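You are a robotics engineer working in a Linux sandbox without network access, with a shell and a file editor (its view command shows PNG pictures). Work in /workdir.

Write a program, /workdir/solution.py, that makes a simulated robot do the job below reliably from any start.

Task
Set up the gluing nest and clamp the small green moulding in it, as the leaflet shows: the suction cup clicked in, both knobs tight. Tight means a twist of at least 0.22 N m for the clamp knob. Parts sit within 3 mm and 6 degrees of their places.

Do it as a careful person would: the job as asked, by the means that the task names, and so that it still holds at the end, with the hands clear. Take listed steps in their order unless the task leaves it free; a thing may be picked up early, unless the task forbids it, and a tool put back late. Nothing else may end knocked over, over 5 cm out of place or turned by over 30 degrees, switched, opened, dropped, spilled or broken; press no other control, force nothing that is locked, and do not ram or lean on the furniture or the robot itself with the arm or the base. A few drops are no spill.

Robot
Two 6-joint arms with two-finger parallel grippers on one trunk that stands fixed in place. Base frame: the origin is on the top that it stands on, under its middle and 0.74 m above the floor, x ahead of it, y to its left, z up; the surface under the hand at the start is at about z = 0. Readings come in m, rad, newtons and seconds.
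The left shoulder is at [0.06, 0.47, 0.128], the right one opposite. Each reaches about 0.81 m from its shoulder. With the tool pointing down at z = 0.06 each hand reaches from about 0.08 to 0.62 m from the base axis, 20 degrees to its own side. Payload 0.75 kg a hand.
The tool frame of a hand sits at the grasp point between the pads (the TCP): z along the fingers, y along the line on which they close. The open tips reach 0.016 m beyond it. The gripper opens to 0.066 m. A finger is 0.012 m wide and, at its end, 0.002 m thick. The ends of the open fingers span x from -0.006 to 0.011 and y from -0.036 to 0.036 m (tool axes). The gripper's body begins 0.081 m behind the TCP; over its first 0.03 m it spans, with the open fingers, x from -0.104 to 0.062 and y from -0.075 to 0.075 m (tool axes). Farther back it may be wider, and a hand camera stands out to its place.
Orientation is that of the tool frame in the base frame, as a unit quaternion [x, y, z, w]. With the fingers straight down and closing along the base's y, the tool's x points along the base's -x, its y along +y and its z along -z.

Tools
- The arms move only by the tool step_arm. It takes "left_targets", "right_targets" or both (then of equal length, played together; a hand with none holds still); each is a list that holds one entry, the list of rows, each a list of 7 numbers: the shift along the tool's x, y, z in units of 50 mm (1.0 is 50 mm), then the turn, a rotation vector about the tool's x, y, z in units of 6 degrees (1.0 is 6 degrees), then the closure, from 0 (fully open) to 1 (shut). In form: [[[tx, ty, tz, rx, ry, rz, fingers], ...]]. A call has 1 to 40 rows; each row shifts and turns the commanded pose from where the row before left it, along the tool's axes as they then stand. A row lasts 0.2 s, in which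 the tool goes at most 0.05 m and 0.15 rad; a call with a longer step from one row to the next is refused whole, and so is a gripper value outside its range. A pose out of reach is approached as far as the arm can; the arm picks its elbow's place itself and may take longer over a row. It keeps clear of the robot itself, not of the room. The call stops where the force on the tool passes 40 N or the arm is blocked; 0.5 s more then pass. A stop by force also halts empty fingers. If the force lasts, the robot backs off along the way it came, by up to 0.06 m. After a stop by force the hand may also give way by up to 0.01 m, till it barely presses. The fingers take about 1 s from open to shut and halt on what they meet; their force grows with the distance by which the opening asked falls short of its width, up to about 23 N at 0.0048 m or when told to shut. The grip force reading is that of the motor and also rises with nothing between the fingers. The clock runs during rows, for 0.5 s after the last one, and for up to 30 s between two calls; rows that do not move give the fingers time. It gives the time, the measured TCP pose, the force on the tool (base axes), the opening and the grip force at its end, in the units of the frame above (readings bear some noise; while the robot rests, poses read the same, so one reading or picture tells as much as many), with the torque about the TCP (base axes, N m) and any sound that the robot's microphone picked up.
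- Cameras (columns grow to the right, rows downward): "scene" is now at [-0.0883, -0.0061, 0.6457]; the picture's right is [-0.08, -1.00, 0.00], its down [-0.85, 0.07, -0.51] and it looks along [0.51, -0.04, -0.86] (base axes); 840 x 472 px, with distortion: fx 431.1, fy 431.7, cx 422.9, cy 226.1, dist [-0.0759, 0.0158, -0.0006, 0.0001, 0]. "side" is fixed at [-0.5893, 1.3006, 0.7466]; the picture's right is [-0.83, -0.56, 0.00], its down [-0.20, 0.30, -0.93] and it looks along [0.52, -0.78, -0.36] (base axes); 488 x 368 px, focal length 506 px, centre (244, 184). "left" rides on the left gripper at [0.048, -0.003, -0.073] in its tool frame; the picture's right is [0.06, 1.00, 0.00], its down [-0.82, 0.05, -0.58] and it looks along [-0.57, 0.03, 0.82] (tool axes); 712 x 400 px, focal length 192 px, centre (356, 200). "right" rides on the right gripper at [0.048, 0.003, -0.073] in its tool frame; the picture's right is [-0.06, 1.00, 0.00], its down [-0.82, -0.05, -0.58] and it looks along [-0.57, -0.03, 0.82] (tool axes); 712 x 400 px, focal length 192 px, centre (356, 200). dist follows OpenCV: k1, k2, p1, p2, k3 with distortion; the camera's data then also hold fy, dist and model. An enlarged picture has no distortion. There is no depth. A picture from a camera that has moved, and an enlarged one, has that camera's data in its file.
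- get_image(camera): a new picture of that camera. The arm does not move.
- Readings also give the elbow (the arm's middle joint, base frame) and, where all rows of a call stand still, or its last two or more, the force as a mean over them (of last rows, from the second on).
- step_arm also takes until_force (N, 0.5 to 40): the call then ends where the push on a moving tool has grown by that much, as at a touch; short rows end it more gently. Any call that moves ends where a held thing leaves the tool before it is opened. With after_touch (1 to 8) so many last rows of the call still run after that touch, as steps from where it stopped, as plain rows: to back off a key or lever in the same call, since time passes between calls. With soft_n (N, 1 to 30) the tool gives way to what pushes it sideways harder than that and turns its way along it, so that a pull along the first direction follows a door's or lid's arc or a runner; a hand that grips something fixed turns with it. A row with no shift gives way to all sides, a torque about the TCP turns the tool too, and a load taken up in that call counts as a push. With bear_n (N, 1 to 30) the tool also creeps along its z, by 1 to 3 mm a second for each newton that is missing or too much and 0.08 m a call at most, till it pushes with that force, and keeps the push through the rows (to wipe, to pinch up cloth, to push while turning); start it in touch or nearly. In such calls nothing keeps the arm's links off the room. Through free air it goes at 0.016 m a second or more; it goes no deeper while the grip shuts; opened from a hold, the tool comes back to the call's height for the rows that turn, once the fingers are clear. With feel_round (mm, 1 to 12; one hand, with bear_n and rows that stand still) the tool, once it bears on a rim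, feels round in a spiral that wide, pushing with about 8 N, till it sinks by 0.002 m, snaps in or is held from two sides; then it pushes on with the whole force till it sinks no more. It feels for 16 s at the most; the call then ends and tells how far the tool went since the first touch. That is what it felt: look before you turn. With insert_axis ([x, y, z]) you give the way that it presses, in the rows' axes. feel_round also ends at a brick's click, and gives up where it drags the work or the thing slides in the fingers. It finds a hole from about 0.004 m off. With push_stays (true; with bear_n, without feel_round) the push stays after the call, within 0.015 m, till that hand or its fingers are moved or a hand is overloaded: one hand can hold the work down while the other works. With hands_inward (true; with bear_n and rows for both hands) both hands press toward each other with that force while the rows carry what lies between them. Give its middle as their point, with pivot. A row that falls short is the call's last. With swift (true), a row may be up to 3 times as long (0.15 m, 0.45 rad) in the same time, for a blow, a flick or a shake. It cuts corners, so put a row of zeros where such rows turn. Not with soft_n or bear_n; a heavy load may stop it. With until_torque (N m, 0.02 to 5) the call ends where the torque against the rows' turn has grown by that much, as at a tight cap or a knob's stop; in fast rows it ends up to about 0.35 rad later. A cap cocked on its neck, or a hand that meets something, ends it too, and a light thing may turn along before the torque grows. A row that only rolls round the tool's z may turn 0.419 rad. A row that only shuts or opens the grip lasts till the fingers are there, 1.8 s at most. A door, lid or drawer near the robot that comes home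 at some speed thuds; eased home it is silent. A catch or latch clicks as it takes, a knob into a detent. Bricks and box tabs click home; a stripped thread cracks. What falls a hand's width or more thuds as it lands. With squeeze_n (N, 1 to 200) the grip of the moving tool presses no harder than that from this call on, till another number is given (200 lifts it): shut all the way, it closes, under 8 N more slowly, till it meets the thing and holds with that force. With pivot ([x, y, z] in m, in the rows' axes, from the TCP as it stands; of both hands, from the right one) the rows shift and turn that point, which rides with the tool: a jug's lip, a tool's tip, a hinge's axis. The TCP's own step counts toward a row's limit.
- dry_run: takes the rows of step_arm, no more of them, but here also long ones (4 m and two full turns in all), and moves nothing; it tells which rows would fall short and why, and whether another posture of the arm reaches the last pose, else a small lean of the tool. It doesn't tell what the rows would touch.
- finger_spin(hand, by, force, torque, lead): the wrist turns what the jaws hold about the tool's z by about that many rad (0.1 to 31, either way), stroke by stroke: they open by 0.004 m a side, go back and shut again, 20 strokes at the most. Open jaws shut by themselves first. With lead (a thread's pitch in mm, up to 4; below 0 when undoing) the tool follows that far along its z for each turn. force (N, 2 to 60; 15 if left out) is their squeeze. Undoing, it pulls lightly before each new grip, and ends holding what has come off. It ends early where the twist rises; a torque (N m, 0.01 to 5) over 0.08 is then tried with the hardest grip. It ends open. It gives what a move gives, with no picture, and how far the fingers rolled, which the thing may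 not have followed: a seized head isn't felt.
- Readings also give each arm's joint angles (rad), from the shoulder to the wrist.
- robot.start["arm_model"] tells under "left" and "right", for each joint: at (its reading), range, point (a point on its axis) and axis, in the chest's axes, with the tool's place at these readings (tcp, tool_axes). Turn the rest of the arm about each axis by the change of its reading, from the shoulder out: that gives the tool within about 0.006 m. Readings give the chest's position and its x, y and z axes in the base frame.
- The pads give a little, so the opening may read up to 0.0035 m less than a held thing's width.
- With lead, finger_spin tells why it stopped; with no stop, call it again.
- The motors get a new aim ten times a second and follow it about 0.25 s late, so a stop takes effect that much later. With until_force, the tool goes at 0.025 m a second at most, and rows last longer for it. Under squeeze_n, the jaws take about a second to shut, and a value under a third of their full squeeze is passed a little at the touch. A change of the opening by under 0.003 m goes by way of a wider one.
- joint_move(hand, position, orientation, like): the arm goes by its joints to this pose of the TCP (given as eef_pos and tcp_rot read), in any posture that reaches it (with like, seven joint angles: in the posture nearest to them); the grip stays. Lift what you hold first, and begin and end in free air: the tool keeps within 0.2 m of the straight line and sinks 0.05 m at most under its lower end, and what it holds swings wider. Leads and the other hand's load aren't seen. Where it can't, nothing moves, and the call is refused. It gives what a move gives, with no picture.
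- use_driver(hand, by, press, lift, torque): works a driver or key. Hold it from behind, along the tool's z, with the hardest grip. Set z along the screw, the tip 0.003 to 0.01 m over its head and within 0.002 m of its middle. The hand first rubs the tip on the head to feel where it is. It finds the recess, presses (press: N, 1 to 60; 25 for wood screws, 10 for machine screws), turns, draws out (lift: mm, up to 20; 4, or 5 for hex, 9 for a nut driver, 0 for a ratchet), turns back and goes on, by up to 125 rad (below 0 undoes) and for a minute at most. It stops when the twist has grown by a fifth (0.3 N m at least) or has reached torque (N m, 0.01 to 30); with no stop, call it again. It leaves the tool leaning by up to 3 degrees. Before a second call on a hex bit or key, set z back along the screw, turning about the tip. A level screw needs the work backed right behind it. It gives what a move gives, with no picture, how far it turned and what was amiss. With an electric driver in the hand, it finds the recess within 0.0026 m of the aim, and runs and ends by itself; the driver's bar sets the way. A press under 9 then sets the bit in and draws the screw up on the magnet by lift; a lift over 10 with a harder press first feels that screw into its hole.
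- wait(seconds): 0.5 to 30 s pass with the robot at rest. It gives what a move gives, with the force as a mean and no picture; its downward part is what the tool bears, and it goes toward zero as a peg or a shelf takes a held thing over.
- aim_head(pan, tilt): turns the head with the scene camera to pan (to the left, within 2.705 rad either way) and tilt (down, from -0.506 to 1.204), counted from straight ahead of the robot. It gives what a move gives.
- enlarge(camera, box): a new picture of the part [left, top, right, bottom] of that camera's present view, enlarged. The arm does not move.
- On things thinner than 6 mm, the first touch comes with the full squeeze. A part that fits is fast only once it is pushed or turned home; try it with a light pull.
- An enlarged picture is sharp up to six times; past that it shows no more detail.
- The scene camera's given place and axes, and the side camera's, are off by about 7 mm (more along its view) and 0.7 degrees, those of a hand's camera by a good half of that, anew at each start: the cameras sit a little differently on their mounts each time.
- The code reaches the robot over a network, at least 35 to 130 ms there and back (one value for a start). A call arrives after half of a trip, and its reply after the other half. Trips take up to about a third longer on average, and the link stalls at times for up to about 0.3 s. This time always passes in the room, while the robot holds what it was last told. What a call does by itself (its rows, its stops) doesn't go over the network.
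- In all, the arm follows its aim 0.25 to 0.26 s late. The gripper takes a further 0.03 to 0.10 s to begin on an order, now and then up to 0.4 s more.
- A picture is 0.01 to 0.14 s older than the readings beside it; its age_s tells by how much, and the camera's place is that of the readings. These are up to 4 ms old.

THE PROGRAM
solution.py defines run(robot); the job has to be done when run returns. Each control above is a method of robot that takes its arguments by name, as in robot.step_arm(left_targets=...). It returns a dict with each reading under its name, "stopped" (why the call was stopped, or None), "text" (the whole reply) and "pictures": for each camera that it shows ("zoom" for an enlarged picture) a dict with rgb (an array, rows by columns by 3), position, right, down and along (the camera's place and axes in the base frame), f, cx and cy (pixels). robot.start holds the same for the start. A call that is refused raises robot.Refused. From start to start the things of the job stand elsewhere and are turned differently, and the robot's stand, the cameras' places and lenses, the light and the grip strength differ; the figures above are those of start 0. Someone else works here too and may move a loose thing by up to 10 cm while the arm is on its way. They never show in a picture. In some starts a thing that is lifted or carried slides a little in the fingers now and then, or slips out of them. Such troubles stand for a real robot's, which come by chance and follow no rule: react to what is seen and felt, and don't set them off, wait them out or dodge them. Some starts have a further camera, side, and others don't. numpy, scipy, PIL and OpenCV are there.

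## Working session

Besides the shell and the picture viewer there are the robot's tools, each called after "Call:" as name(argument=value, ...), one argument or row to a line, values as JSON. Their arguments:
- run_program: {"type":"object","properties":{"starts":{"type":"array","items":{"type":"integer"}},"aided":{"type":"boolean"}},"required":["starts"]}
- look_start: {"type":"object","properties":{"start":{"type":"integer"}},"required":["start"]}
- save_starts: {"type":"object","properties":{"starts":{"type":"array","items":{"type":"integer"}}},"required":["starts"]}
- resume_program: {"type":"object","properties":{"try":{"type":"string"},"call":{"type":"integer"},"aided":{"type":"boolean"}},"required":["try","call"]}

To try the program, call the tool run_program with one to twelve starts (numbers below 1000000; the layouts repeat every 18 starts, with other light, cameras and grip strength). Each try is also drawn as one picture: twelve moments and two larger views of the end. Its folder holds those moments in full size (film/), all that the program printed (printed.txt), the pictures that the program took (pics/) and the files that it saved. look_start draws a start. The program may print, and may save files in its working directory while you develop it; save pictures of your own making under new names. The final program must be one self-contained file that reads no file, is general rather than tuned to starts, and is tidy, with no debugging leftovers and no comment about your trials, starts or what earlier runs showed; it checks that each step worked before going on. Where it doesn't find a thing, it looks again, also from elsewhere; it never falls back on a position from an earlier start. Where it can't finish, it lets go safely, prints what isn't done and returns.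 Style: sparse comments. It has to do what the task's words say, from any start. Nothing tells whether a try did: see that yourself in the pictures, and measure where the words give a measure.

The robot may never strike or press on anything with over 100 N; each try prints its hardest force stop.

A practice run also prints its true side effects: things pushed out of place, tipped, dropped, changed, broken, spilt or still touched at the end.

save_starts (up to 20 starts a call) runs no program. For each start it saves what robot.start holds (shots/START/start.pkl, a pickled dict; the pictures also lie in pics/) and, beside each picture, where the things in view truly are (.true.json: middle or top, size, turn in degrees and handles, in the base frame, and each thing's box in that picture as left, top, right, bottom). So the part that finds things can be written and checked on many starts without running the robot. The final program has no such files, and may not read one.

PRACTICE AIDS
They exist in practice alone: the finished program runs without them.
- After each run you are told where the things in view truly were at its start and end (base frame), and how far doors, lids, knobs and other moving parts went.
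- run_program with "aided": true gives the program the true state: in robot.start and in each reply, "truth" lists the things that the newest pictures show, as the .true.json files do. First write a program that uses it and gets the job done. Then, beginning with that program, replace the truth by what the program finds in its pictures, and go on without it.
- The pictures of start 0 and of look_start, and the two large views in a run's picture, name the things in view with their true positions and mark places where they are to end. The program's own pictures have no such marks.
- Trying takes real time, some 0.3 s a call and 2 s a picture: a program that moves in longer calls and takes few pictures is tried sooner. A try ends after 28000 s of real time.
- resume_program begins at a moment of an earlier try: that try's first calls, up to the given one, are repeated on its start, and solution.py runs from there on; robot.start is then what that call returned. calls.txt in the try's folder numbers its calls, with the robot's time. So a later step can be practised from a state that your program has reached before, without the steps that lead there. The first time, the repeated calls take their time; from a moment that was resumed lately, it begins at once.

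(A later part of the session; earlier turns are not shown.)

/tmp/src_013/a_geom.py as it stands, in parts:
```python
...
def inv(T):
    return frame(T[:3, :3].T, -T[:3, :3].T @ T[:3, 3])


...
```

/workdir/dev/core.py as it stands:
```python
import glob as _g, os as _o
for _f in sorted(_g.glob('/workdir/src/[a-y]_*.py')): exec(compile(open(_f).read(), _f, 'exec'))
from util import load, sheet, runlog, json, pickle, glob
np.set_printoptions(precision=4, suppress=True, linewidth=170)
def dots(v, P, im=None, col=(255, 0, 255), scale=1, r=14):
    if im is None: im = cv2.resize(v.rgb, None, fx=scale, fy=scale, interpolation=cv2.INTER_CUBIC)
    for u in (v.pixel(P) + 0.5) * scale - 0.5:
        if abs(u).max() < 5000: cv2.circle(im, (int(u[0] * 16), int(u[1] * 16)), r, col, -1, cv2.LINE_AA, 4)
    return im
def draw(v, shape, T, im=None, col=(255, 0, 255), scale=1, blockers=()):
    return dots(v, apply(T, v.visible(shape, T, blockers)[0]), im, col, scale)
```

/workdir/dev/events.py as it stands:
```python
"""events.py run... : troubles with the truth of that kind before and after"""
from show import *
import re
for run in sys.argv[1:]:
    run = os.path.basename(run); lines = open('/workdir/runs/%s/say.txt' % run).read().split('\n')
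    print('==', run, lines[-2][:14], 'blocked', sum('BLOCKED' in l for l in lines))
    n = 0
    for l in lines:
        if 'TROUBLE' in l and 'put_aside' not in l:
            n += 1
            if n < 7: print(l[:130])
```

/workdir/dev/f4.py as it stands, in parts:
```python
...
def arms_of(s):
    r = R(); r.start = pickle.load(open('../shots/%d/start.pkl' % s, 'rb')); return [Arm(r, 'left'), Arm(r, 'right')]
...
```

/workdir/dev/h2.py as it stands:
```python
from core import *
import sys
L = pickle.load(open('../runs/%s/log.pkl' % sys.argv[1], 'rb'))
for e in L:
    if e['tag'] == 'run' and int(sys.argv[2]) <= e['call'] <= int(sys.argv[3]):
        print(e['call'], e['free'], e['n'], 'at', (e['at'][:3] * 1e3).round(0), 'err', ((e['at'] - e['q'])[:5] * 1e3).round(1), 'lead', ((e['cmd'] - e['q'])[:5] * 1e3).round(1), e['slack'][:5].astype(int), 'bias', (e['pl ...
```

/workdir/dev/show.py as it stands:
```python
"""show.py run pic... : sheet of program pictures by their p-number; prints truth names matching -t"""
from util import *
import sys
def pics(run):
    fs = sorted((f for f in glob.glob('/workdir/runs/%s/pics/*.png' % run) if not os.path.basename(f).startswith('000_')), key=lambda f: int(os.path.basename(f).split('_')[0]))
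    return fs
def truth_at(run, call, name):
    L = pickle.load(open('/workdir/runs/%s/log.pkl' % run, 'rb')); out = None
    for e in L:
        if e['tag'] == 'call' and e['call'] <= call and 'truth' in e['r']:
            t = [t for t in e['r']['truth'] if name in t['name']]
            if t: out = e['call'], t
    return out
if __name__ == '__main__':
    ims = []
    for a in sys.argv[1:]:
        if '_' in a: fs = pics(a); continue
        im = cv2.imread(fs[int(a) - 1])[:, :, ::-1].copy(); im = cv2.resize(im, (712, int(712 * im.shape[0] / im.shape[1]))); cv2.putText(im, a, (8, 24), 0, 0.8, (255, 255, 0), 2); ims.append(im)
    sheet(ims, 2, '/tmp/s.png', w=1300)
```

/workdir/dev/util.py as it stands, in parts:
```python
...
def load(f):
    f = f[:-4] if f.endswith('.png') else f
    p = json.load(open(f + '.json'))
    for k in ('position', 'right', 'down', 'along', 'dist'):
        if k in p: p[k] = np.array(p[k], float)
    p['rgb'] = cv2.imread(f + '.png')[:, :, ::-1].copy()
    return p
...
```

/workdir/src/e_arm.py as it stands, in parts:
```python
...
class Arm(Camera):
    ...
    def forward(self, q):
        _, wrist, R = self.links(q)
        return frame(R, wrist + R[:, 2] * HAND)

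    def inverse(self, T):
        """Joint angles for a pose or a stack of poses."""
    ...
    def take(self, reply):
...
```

```bash
cd /workdir/dev && sed -n '200,231p' ../runs/018_start6/say.txt | cut -c1-150; python3 - <<'E'
from show import *
L = pickle.load(open('/workdir/runs/018_start6/log.pkl','rb')); last=None
for e in L:
    if e['tag']=='call' and 'truth' in e['r'] and e['call']<470:
        t=[(t['centre'],t['tilt']) for t in e['r']['truth'] if 'knob' in t['name'] and abs(t['centre'][0]-0.265)<0.02 and t['centre'][1]<-0.3]
        if t and t!=last: print(e['call'],e['t'],t); last=t
E
```

```text
 693.6 c395 p119   sight knob 0.87 144 [0.63 0.63] z 0.57 1.00
 701.4 c400 p119   width 34.80 of 35.00 miss [ 0.83 -0.98]
 704.6 c403 p120   in hand 0.87 133 [ 0.18  0.02  0.82 -0.33  0.03 -0.  ] w 34.80
 712.3 c405 p121   plate right 0.97 99 moved [0. 0. 0.]
 712.3 c406 p122   in hand 0.82 123 [ 0.03  0.07  0.45  0.26 -0.02  0.  ] w 34.10
 718.2 c410 p122   lower [-0.08 -0.43 -0.29] ang [-0.32  0.36  0.15] F 9.50
 718.2 c411 p123   in hand 0.88 132 [-0.09 -0.02  0.15  0.58 -0.22  0.  ] w 34.10
 718.2 c411 p123   placed 0.50 0.14
 720.6 c412 p123   stroke 3.25 0.05 w 34.10 False
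 725.0 c414 p123   regrip 0.65 -0.10 -0.02
 729.5 c416 p123   stroke 5.38 0.03 w 34.10 False
 733.9 c418 p123   regrip 1.56 -2.69 -0.01
 739.7 c421 p123   stroke 5.39 0.06 w 34.70 False
 744.6 c423 p123   regrip 1.02 -1.30 0.01
 749.2 c425 p123   stroke 5.39 0.04 w 34.50 False
 753.6 c427 p123   regrip 1.78 0.01 0.02
 759.6 c430 p123   stroke 5.36 0.05 w 33.80 False
 764.0 c432 p123   regrip 1.56 -1.77 0.00
 770.7 c435 p123   stroke 5.38 0.03 w 34.10 False
 775.1 c437 p123   regrip 0.73 5.04 0.02
 782.3 c440 p123   stroke 5.39 0.01 w 34.80 False
 786.8 c442 p123   regrip 1.56 1.89 -0.01
 791.5 c445 p123    TEXT step_arm stopped in row 9 (right hand): the torque grew by the amount asked; the commanded pose is now the measured one
 791.5 c445 p123   stroke 2.51 -0.38 w 34.10 True
 793.6 c447 p123   regrip 1.78 -5.40 0.00
 795.2 c449 p124   knob 0.90 144 [ 0.05 -0.31 -0.  ] 1.00
 798.1 c451 p124   tighten -0.82 0.22 of 0.41 w 34.60
 799.5 c452 p124   tighten -0.65 0.44 of 0.41 w 33.90
 803.9 c456 p125   sight knob 0.87 142 [0.38 0.08] z 72.29 1.00
 803.9 c456 p125 PLAN knob right 0.04 from [ 271.19 -342.62   12.94] direct tilt 0.52 open 51.00
 812.5 c458 p126   sight knob 0.87 142 [0.95 0.58] z 0.89 1.00
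 829.0 c468 p126   width 34.10 of 35.00 miss [10.36 -3.14]
1 2.0 [([0.263, -0.348, 0.012], 0)]
460 816.7 [([0.262, -0.348, 0.015], 44)]
461 818.5 [([0.269, -0.34, 0.015], 44)]
468 829.0 [([0.271, -0.339, 0.015], 43)]
469 830.6 [([0.279, -0.333, 0.02], 43)]
```

View /tmp/s.png

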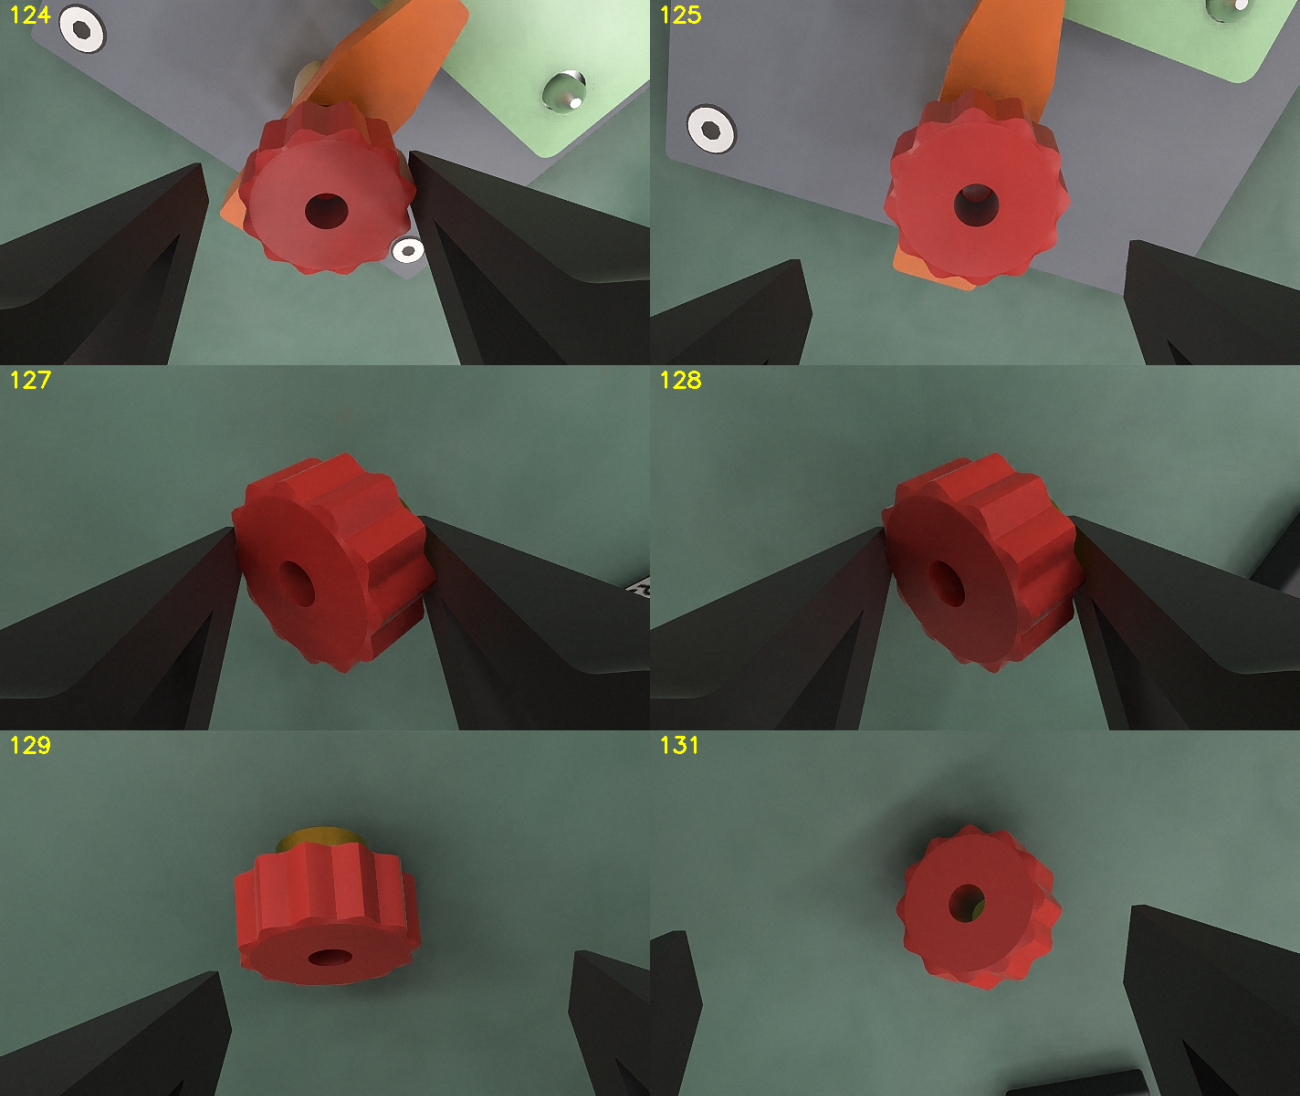

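```bash
cd /workdir/dev && python3 h2.py 018_start6 436 470; python3 - <<'E'
from core import *
L = pickle.load(open('/workdir/runs/018_start6/log.pkl','rb'))
for e in L:
    if e['tag']=='call' and 440<=e['call']<=470 and 'right_eef_pos' in e['r']:
        r=e['r']; print(e['call'], e['a'][0], len(e['kw'].get('right_targets',[[]])[0]), np.round(np.array(r['right_eef_pos'])*1e3,1), r['right_contact_force'], np.round(r['right_joint angles'],3)[[0,1,3,4,5,6]], round(r['right_width']*1e3,1))
    if e['tag']=='sink' and 440<=e['call']<=470: print('   sink', round(e['off']*1e3,1), round(e['height']*1e3,1))
E
```

```text
438 True 4 at [1244.  694.  950.] err [ 0.3  9.2  0.4 -1.   6.8] lead [-0.8 -5.6 -4.   5.7 -5.8] [ 1  1  1  1 -1] bias [-1.8 -4.6  9.8]
443 True 1 at [1242.  692.  958.] err [  0.2  -0.7 -15.6   2.4   5.1] lead [ -4.1 -13.   -3.3   8.4   1.1] [-1  1  1  1 -1] bias [-1.8  0.9  9.8]
448 True 4 at [1242.  697.  949.] err [-1.4  2.7 -8.8  1.8 34.4] lead [ -5.6  -6.6 -17.9   6.1  32.9] [-1  1 -1  1  1] bias [-1.7  0.9  0.4]
454 True 3 at [1244.  697.  909.] err [ 0.1  0.7 14.   0.  -4.3] lead [-6.8 -8.2 -0.4  4.1 14.9] [-1  1 -1  1  1] bias [-2.5  2.5 -4.9]
455 True 3 at [1244.  696.  800.] err [ -0.5   2.  -23.6  -0.2  20.5] lead [ -7.3  -6.2 -29.5   3.9  37.1] [-1  1 -1  1  1] bias [-2.5  2.5  3.5]
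457 True 19 at [ 561. -286. 2395.] err [ 23.8 -67.5  40.7 -27.8  39.2] lead [ 18.8 -86.7  32.6 -24.3  55.7] [-1 -1  1 -1 -1] bias [ -2.5   2.5 -10.6]
459 True 2 at [ 550. -234. 2429.] err [ 12.7 -18.1  22.8 -12.2  32.4] lead [ 26.9 -60.5  39.1 -25.4  48.9] [ 1 -1  1 -1 -1] bias [ 11.8 -20.   13.8]
460 True 8 at [ 550. -180. 2463.] err [  8.4 -46.3  24.9  -3.2  27. ] lead [ 30.3 -63.8  47.4 -23.7  43.5] [ 1  1  1 -1 -1] bias [ 19.4 -20.   20. ]
461 True 5 at [ 550. -153. 2477.] err [  6.6 -37.6  25.3  -6.2  29.7] lead [ 29.1 -81.1  47.8 -28.2  46.2] [ 1 -1  1 -1 -1] bias [ 20. -20.  20.]
462 True 3 at [ 550. -159. 2475.] err [  6.7 -43.9  22.8  -6.1  27.9] lead [ 29.2 -87.2  45.3 -28.1  51.4] [ 1 -1  1 -1  1] bias [ 20. -20.  20.]
463 True 3 at [ 550. -159. 2475.] err [  5.2 -43.5  25.7  -5.8  24.7] lead [ 27.7 -86.9  48.2 -27.8  48.2] [ 1 -1  1 -1  1] bias [ 20. -20.  20.]
464 True 3 at [ 550. -159. 2475.] err [ 10.7 -42.1  29.1  -6.1  24.6] lead [ 33.2 -85.5  51.6 -28.1  48.1] [ 1 -1  1 -1  1] bias [ 20. -20.  20.]
465 True 3 at [ 550. -159. 2475.] err [ 10.3 -42.5  24.2  -6.3  27.9] lead [ 32.8 -85.9  46.7 -28.3  51.4] [ 1 -1  1 -1  1] bias [ 20. -20.  20.]
466 True 3 at [ 550. -159. 2475.] err [  8.4 -44.4  23.4  -6.3  31.3] lead [ 30.9 -87.7  45.9 -28.3  54.8] [ 1 -1  1 -1  1] bias [ 20. -20.  20.]
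467 True 3 at [ 550. -159. 2475.] err [  8.5 -45.4  25.   -6.2  29.8] lead [ 31.  -88.8  47.5 -28.2  53.3] [ 1 -1  1 -1  1] bias [ 20. -20.  20.]
469 True 5 at [ 540. -149. 2433.] err [ -3.3 -48.1  22.1   0.4  26.2] lead [ 29.2 -92.2  32.6 -28.1  49.7] [ 1 -1 -1 -1  1] bias [ 20. -20.  20.]
470 True 4 at [ 543. -219. 2386.] err [ -1.5 -45.   14.5  -3.1  31.3] lead [ 27.8 -88.1  25.  -25.1  54.8] [ 1 -1 -1 -1  1] bias [ 20. -20.  20.]
440 step_arm 14 [231.3  47.8 102.1] [-2.6, -4.9, 0.0] [1.244 0.691 0.946 0.017 1.461 2.691] 34.8
441 step_arm 1 [231.6  47.9 102.1] [-1.5, -3.6, 0.6] [1.244 0.691 0.946 0.016 1.459 2.702] 45.8
442 step_arm 14 [231.9  47.6  99.9] [-0.3, -4.1, 0.1] [ 1.244  0.691  0.951  0.016  1.454 -2.69 ] 45.8
443 step_arm 2 [231.6  43.5  92.9] [-0.6, -1.4, -0.4] [ 1.243  0.693  0.974  0.017  1.449 -2.704] 45.8
444 step_arm 1 [229.9  44.3  92.6] [-2.6, -2.5, -0.3] [ 1.243  0.693  0.972  0.023  1.449 -2.702] 34.6
445 step_arm 14 [231.9  46.6  92.3] [-0.8, 1.6, 5.8] [ 1.243  0.695  0.972  0.019  1.436 -0.194] 34.1
446 step_arm 1 [231.8  47.7  92.3] [0.3, 0.3, -0.3] [ 1.243  0.695  0.972  0.021  1.429 -0.236] 45.9
447 step_arm 2 [231.9  47.7  92.3] [-0.8, -0.6, -0.3] [ 1.243  0.695  0.972  0.021  1.429 -0.991] 45.9
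448 step_arm 5 [233.1  51.   96.7] [-1.7, -5.0, -1.4] [ 1.243  0.695  0.958  0.019  1.428 -1.004] 45.9
450 step_arm 1 [229.6  48.4  97.3] [-5.5, -13.9, -0.7] [ 1.246  0.696  0.955  0.021  1.45  -1.004] 34.8
451 step_arm 4 [229.8  49.   97.4] [-4.1, -11.0, 0.7] [ 1.246  0.696  0.953  0.021  1.449 -0.822] 34.6
452 step_arm 4 [230.3  49.5  97.6] [-3.4, -9.5, -0.4] [ 1.246  0.696  0.949  0.021  1.447 -0.653] 33.9
453 step_arm 4 [231.8  50.9  97.8] [-0.5, -2.6, -1.2] [ 1.244  0.696  0.949  0.021  1.44  -0.623] 51.0
454 step_arm 3 [232.5  52.8 114.5] [-1.8, -6.7, -1.7] [ 1.244  0.696  0.895  0.021  1.487 -0.62 ] 51.0
455 step_arm 5 [231.4  50.7 137.1] [-0.8, -1.9, -1.2] [ 1.244  0.695  0.824  0.021  1.569 -0.667] 51.0
457 step_arm 37 [ 277.  -333.7   73.8] [3.7, 2.7, -0.2] [ 0.538 -0.218  2.354  0.038  0.956  1.258] 51.0
459 step_arm 3 [ 273.9 -337.2   60.5] [0.9, -0.7, 1.7] [ 0.538 -0.216  2.407  0.031  0.885  1.243] 51.0
   sink 14.1 31.4
460 step_arm 9 [ 271.7 -339.1   32.8] [0.6, 0.2, 2.5] [ 0.541 -0.134  2.438  0.021  0.801  1.236] 51.0
   sink 11.0 4.1
461 step_arm 6 [ 272.6 -337.8   25.5] [1.8, 1.1, 0.3] [ 0.543 -0.115  2.452  0.024  0.757  1.236] 51.0
   sink 12.5 -3.3
462 step_arm 4 [ 271.  -338.8   25.3] [0.7, 0.7, -2.1] [ 0.543 -0.115  2.452  0.024  0.768  1.236] 51.0
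   sink 10.4 -3.3
463 step_arm 4 [ 271.3 -338.3   26.1] [2.2, 2.5, -1.6] [ 0.545 -0.115  2.449  0.024  0.771  1.225] 51.0
   sink 10.9 -2.6
464 step_arm 4 [ 273.2 -338.6   27.1] [2.2, 2.4, -0.1] [ 0.539 -0.117  2.445  0.024  0.771  1.225] 51.0
   sink 12.5 -1.6
465 step_arm 4 [ 272.  -339.1   25.8] [2.9, 1.3, -2.0] [ 0.539 -0.117  2.45   0.024  0.768  1.22 ] 51.0
   sink 11.1 -2.7
466 step_arm 4 [ 271.8 -338.7   25.3] [3.3, 1.6, -0.8] [ 0.541 -0.115  2.45   0.024  0.764  1.229] 51.0
   sink 11.3 -3.3
467 step_arm 4 [ 272.1 -338.6   25.5] [1.6, 0.9, -1.6] [ 0.541 -0.113  2.45   0.024  0.766  1.223] 51.0
468 step_arm 5 [ 271.2 -339.4   25.5] [3.9, 1.8, 0.7] [ 0.539 -0.115  2.45   0.024  0.77   1.229] 34.1
469 step_arm 5 [ 279.1 -333.8   30.6] [1.2, 0.4, -3.0] [ 0.543 -0.101  2.412  0.024  0.796  1.234] 34.1
470 step_arm 6 [ 278.  -333.8   58.1] [0.2, 0.2, -3.2] [ 0.545 -0.175  2.372  0.024  0.908  1.164] 34.1
```

```bash
cd /workdir/dev && cat > h7.py <<'E'
from f4 import *
for run in sys.argv[1:]:
    L = pickle.load(open('/workdir/runs/%s/log.pkl' % run,'rb')); arms = {a.name: a for a in arms_of(int(run.split('start')[1]))}
    cmd = {}; D = {}; off = {}; n = {}
    for e in L:
        if e['tag'] == 'run':
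            name = e['a'][0]; arm = arms[name]; cmd[name] = e['cmd'].copy()
            if name in D and n[name] < 9:
                n[name] += 1
                d = arm.inverse(D[name] @ arm.forward(e['cmd'])) - e['cmd']
                print(e['call'], 'q-at', ((e['q'] - e['at']) * 1e3).round(0)[:5], 'less bias', ((e['q'] - e['at'] - e['play']) * 1e3).round(0)[:5], 'no offset', (d * 1e3).round(0)[:5], 'with', ((d + off[name]) * 1e3).round(0)[:5])
        if e['tag'] == 'call' and 'torque grew' in str(e['r'].get('stopped')):
            name = 'left' if 'left_targets' in e['kw'] else 'right'; arm = arms[name]; arm.take(e['r']); c = cmd[name].copy(); c[5] = arm.q[5]
            if name in D: print('second stop'); D.pop(name); continue
            D[name] = arm.forward(arm.q) @ inv(arm.forward(c)); off[name] = c - arm.q; n[name] = 0
            print(run, 'STOP', e['call'], (off[name] * 1e3).round(0))
E
OMP_NUM_THREADS=1 python3 h7.py 018_start6 018_start1 018_start2 018_start5
```

```text
018_start6 STOP 445 [ -5. -15.  -1.   6.  14.   0.]
448 q-at [  1.  -3.   9.  -2. -34.] less bias [  3.  -4.   8.  -7. -29.] no offset [  5.  15.   2.  -6. -14.] with [ 0. -0.  0.  0. -0.]
454 q-at [ -0.  -1. -14.  -0.   4.] less bias [  2.  -3.  -9.  -6. -11.] no offset [  5.  14.   4.  -6. -15.] with [ 0. -1.  2.  0. -1.]
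455 q-at [  0.  -2.  24.   0. -21.] less bias [  3.  -5.  20.  -5. -34.] no offset [  5.  11.   8.  -6. -17.] with [ 1. -4.  7. -0. -3.]
457 q-at [-24.  67. -41.  28. -39.] less bias [-21.  65. -30.  22. -59.] no offset [ 11.  21.   8.  -8. -31.] with [  6.   6.   6.  -1. -17.]
459 q-at [-13.  18. -23.  12. -32.] less bias [-24.  38. -37.  23. -52.] no offset [ 10.  24.   6.  -8. -32.] with [  6.   9.   5.  -2. -18.]
460 q-at [ -8.  46. -25.   3. -27.] less bias [-28.  66. -45.  22. -47.] no offset [  9.  27.   3.  -9. -32.] with [  5.  12.   2.  -3. -18.]
461 q-at [ -7.  38. -25.   6. -30.] less bias [-27.  58. -45.  26. -50.] no offset [  9.  28.   3. -10. -33.] with [  5.  12.   2.  -3. -18.]
462 q-at [ -7.  44. -23.   6. -28.] less bias [-27.  64. -43.  26. -48.] no offset [  9.  27.   3.  -9. -33.] with [  5.  12.   2.  -3. -18.]
463 q-at [ -5.  44. -26.   6. -25.] less bias [-25.  64. -46.  26. -45.] no offset [  9.  27.   3.  -9. -33.] with [  5.  12.   2.  -3. -18.]
018_start1 STOP 461 [ -1. -18. -11.  -1.  -1.   0.]
470 q-at [ 0. -0. 10.  0. -6.] less bias [  0.  -6.  21.   3. -11.] no offset [ 1. 18. 11.  1.  1.] with [-0.  0. -0. -0.  0.]
471 q-at [ 0. -1. -7.  2.  7.] less bias [ 0. -7. 11.  5. -2.] no offset [ 0. 18. 10.  1.  2.] with [-0.  1. -2. -0.  1.]
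473 q-at [ -4. -31.  12.   1.  16.] less bias [ -4. -38.  26.   3.  12.] no offset [-33.  10.  -9.  28.  10.] with [-33.  -7. -20.  27.   9.]
018_start1 STOP 520 [  1. -19.  -9.  -1.   1.   0.]
529 q-at [ 2.  2.  3. -2.  6.] less bias [ 1. -0. 10.  2. -3.] no offset [-1. 19.  8.  1. -1.] with [-0. -0. -0. -0.  0.]
530 q-at [-2.  1. -2. -4.  4.] less bias [-3. -0.  7.  0. -2.] no offset [-1. 19.  8.  0. -0.] with [-0. -0. -0. -0.  0.]
532 q-at [ -3.  20. -16.  -2.  -3.] less bias [-5. 19. -9. -1. -6.] no offset [ 29.  10.  -0. -24.   3.] with [ 30.  -9.  -9. -24.   4.]
018_start2 STOP 418 [  2. -11. -14.   5.  -7.   0.]
426 q-at [-0.  3.  7.  6.  1.] less bias [-1. -4. 11.  4.  6.] no offset [-2. 12. 12. -5.  7.] with [ 0.  0. -1.  0.  1.]
427 q-at [-0.  2.  1. -1.  3.] less bias [-1. -3.  9. -2.  9.] no offset [-1. 13. 11. -4.  8.] with [ 1.  1. -3.  0.  1.]
429 q-at [ 14. -36.  17.  13.  16.] less bias [ 14. -40.  26.  11.  24.] no offset [-28.   4. -11.  32.  16.] with [-26.  -7. -24.  36.   9.]
018_start2 STOP 476 [ -1. -16.  -9.  -5.  11.   0.]
484 q-at [-2.  6.  3.  4. -8.] less bias [  1.   4.   8.   6. -12.] no offset [  0.  15.  10.   5. -11.] with [-0. -1.  1. -0. -0.]
485 q-at [ 0. -5.  7. -1. -3.] less bias [  3.  -3.  14.   1. -12.] no offset [  0.  14.  11.   5. -11.] with [-1. -2.  2. -0. -0.]
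487 q-at [ 15.  55. -28.   2. -22.] less bias [ 17.  54. -17.   4. -33.] no offset [ 20.  -0.  16. -14.  -8.] with [ 19. -16.   7. -19.   3.]
018_start5 STOP 428 [ -1. -13.  -8.  -4.  -3.   0.]
435 q-at [ 1. -0.  1. -1.  1.] less bias [ 4. -4.  7. -5.  1.] no offset [ 0. 14.  7.  4.  3.] with [-0.  0. -1. -0.  0.]
436 q-at [ 0.  3. -5.  2.  7.] less bias [ 4. -1.  1. -1.  8.] no offset [ 0. 14.  6.  4.  3.] with [-0.  1. -1. -0.  1.]
438 q-at [ 10. -40.  14.   4.  25.] less bias [ 13. -42.  17.   2.  30.] no offset [-27.   7.  -9.  25.   7.] with [-27.  -7. -17.  21.   4.]
018_start5 STOP 484 [ -1. -22.  -7.   2.   6.   0.]
487 q-at [ 0.  0.  8.  1. -5.] less bias [ 3.  1. 10.  0.  1.] no offset [ 1. 22.  7. -2. -6.] with [-0.  0. -0.  0.  0.]
495 q-at [  1.   5.  -2.   2. -11.] less bias [ 3.  6.  5.  2. -5.] no offset [ 1. 22.  8. -2. -6.] with [ 0. -0.  0.  0. -0.]
496 q-at [ 1. -0.  3. -5. -8.] less bias [ 4.  4.  8. -5. -9.] no offset [ 1. 21.  8. -2. -6.] with [ 0. -1.  1.  0. -0.]
498 q-at [  9.  26. -10.   4. -18.] less bias [ 11.  29.  -2.   1. -23.] no offset [ 37.   7.   5. -24.  -5.] with [ 36. -16.  -2. -23.   0.]
```

```bash
cd /workdir/dev; sed -n '/PLAN moulding/,/PLAN strap/p' ../runs/018_start11/say.txt | cut -c1-140 | grep -v "plate "
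```

```text
 413.2 c248 p89 PLAN moulding left 0.07 from [262.67 446.61  10.96] direct tilt 0.12 open 34.00
 424.4 c251 p90   sight moulding 0.23 73 [28.04 55.43] z -1.23 1.00
 424.4 c251 p90 TROUBLE advance the moulding is not where it was
 424.4 c251 p90 HUNT ['moulding'] [0.26 0.45 0.03]
 430.3 c254 p92 seed moulding [216. 530.] 0.38 0.80 212 [1.   0.23]
 430.3 c254 p92 PLAN moulding left 0.11 from [236.17 526.99  10.73] direct tilt 0.44 open 34.00
 437.0 c256 p93   sight moulding 0.82 215 [0.26 0.54] z 0.08 1.00
 445.1 c261 p93   width 16.50 of 18.00 miss [ 0.54 -0.22]
 448.5 c264 p94   in hand 0.90 159 [-0.11  0.07  0.2   0.01  0.16 -0.08] w 16.50
 458.9 c268 p96   in hand 0.94 167 [ 0.05  0.01  0.05  0.11 -0.07  0.01] w 16.50
 464.6 c272 p96   lower [-0.02 -0.22 -0.26] ang [ 0.1   0.19 -0.5 ] F 1.10
 465.8 c273 p96   lower [ 0.19 -0.51  0.95] ang [-0.02  0.16 -0.48] F 10.90
 465.8 c274 p97   in hand 0.87 154 [-0.   -0.01 -0.02 -0.08 -0.04 -0.  ] w 16.50
 465.8 c274 p97   placed 0.55 0.49
 471.0 c278 p98   sight moulding 0.89 203 [0.79 0.29] z 52.21 1.00
 471.0 c278 p98 PLAN spacer left 1.36 from [ 253.72 -124.4    17.08] direct tilt 20.20 open 36.00
 476.5 c280 p99   sight spacer 0.94 107 [0.55 0.14] z -0.46 1.00
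 484.1 c285 p99   width 18.80 of 20.00 miss [ 0.6  -0.92]
 487.7 c288 p100   in hand 1.00 94 [-0.48  0.07  0.43  0.05  1.25 -0.02] w 18.80
 491.9 c291 p102   in hand 0.98 91 [ 0.08 -0.01  0.07  0.    0.16 -0.  ] w 18.80
 497.0 c294 p102   lower [ 0.68 -0.05  1.18] ang [0.08 0.13 0.22] F 1.30
 500.6 c295 p102   lower [ 0.53 -0.54  1.96] ang [-0.11  0.06  0.06] F 1.80
 502.2 c296 p102   lower [ 0.4  -0.74  2.03] ang [-0.17  0.13  0.26] F 1.90
 502.2 c297 p103   in hand 0.99 70 [ 0.06  0.02 -0.07 -0.16  0.12  0.06] w 18.80
 502.2 c297 p103   placed 1.31 0.06
 507.1 c301 p104   sight spacer 0.92 88 [0.57 0.48] z 19.58 1.00
 507.1 c301 p104 PLAN spacer right 0.15 from [ 247.08 -402.75   16.64] direct tilt 0.43 open 36.00
 518.7 c304 p105   sight spacer 0.96 109 [1.13 0.29] z -1.14 1.00
 526.2 c309 p105   width 18.80 of 20.00 miss [ 0.55 -0.54]
 529.5 c312 p106   in hand 0.98 93 [-0.08 -0.09 -0.61  0.21  0.29 -0.  ] w 18.80
 533.9 c315 p108   in hand 0.99 94 [ 0.12 -0.02  0.02  0.01  0.06  0.  ] w 18.80
 538.9 c318 p108   lower [0.45 0.29 1.19] ang [-0.02 -0.23 -0.04] F 0.80
 542.5 c319 p108   lower [-0.14  0.91  1.2 ] ang [ 0.01 -0.13 -0.37] F 1.70
 544.1 c320 p108   lower [0.45 0.91 0.84] ang [-0.13 -0.24 -0.3 ] F 1.50
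 544.1 c321 p109   in hand 0.97 58 [-0.53 -0.04  0.88 -0.2   0.05  0.  ] w 18.80
 544.1 c321 p109   placed 1.87 0.12
 549.1 c325 p110   sight spacer 0.93 65 [ 8.71 17.05] z 16.73 0.96
 549.1 c325 p110 PLAN spacer right 1.14 from [241.42 -33.76  33.46] direct tilt 7.52 open 36.00
 553.1 c327 p111   sight spacer 0.93 66 [0.94 1.81] z 16.69 0.95
 561.0 c332 p111   width 18.80 of 20.00 miss [ 1.09 -0.93]
 565.0 c335 p112   in hand 0.82 89 [ 4.6  -0.53 -4.43  0.16 15.55 -0.02] w 18.80
 565.0 c335 p112 TROUBLE advance the spacer cannot be set down as it is held
 568.7 c337 p113   in hand 0.97 107 [ 1.29  0.49 -0.64 -1.63  3.54  0.15] w 18.80
 578.0 c343 p113 PLAN spacer right 0.20 from [ 220.  -180.    17.5] direct tilt 0.00 open 36.00
 580.3 c345 p114   sight spacer 0.91 103 [1.55 0.66] z -1.12 1.00
 588.2 c350 p114   width 18.80 of 20.00 miss [ 0.44 -0.18]
 591.4 c353 p115   in hand 0.98 93 [-0.29 -0.09 -0.51  0.41  0.13 -0.  ] w 18.80
 595.6 c356 p117   in hand 0.89 85 [ 0.25  0.03 -0.53 -0.19 -0.55  0.  ] w 18.80
 601.4 c360 p117   lower [0.25 0.4  0.5 ] ang [ 0.04 -0.31  0.09] F 0.50
 605.0 c361 p117   lower [0.18 0.39 1.69] ang [ 0.1  -0.27  0.06] F -0.10
 606.6 c362 p117   lower [ 0.1  -0.13  0.77] ang [ 0.03 -0.24  0.06] F 6.00
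 606.6 c363 p118   in hand 0.93 64 [-0.41 -0.06  0.89  0.08  1.14 -0.  ] w 18.80
 606.6 c363 p118   placed 1.15 1.28
 612.2 c367 p119   sight spacer 0.98 85 [0.94 0.34] z 19.19 1.00
 612.2 c367 p119 PLAN strap left 1.39 from [385.14   0.6    6.27] direct tilt 9.63 open 38.00
```

```bash
cd /workdir && wc -l src/* && cat dev/mk.sh
```

```text
   99 src/a_geom.py
  127 src/b_shape.py
  188 src/c_vision.py
  171 src/d_models.py
  255 src/e_arm.py
  107 src/f_parts.py
  247 src/g_plan.py
  186 src/h_find.py
  428 src/i_job.py
 1808 total
#!/bin/bash
# mk.sh extra files...: development build
cd /workdir; cat src/[a-y]_*.py dev/devlog.py "$@" > solution.py; python3 -m py_compile solution.py
```

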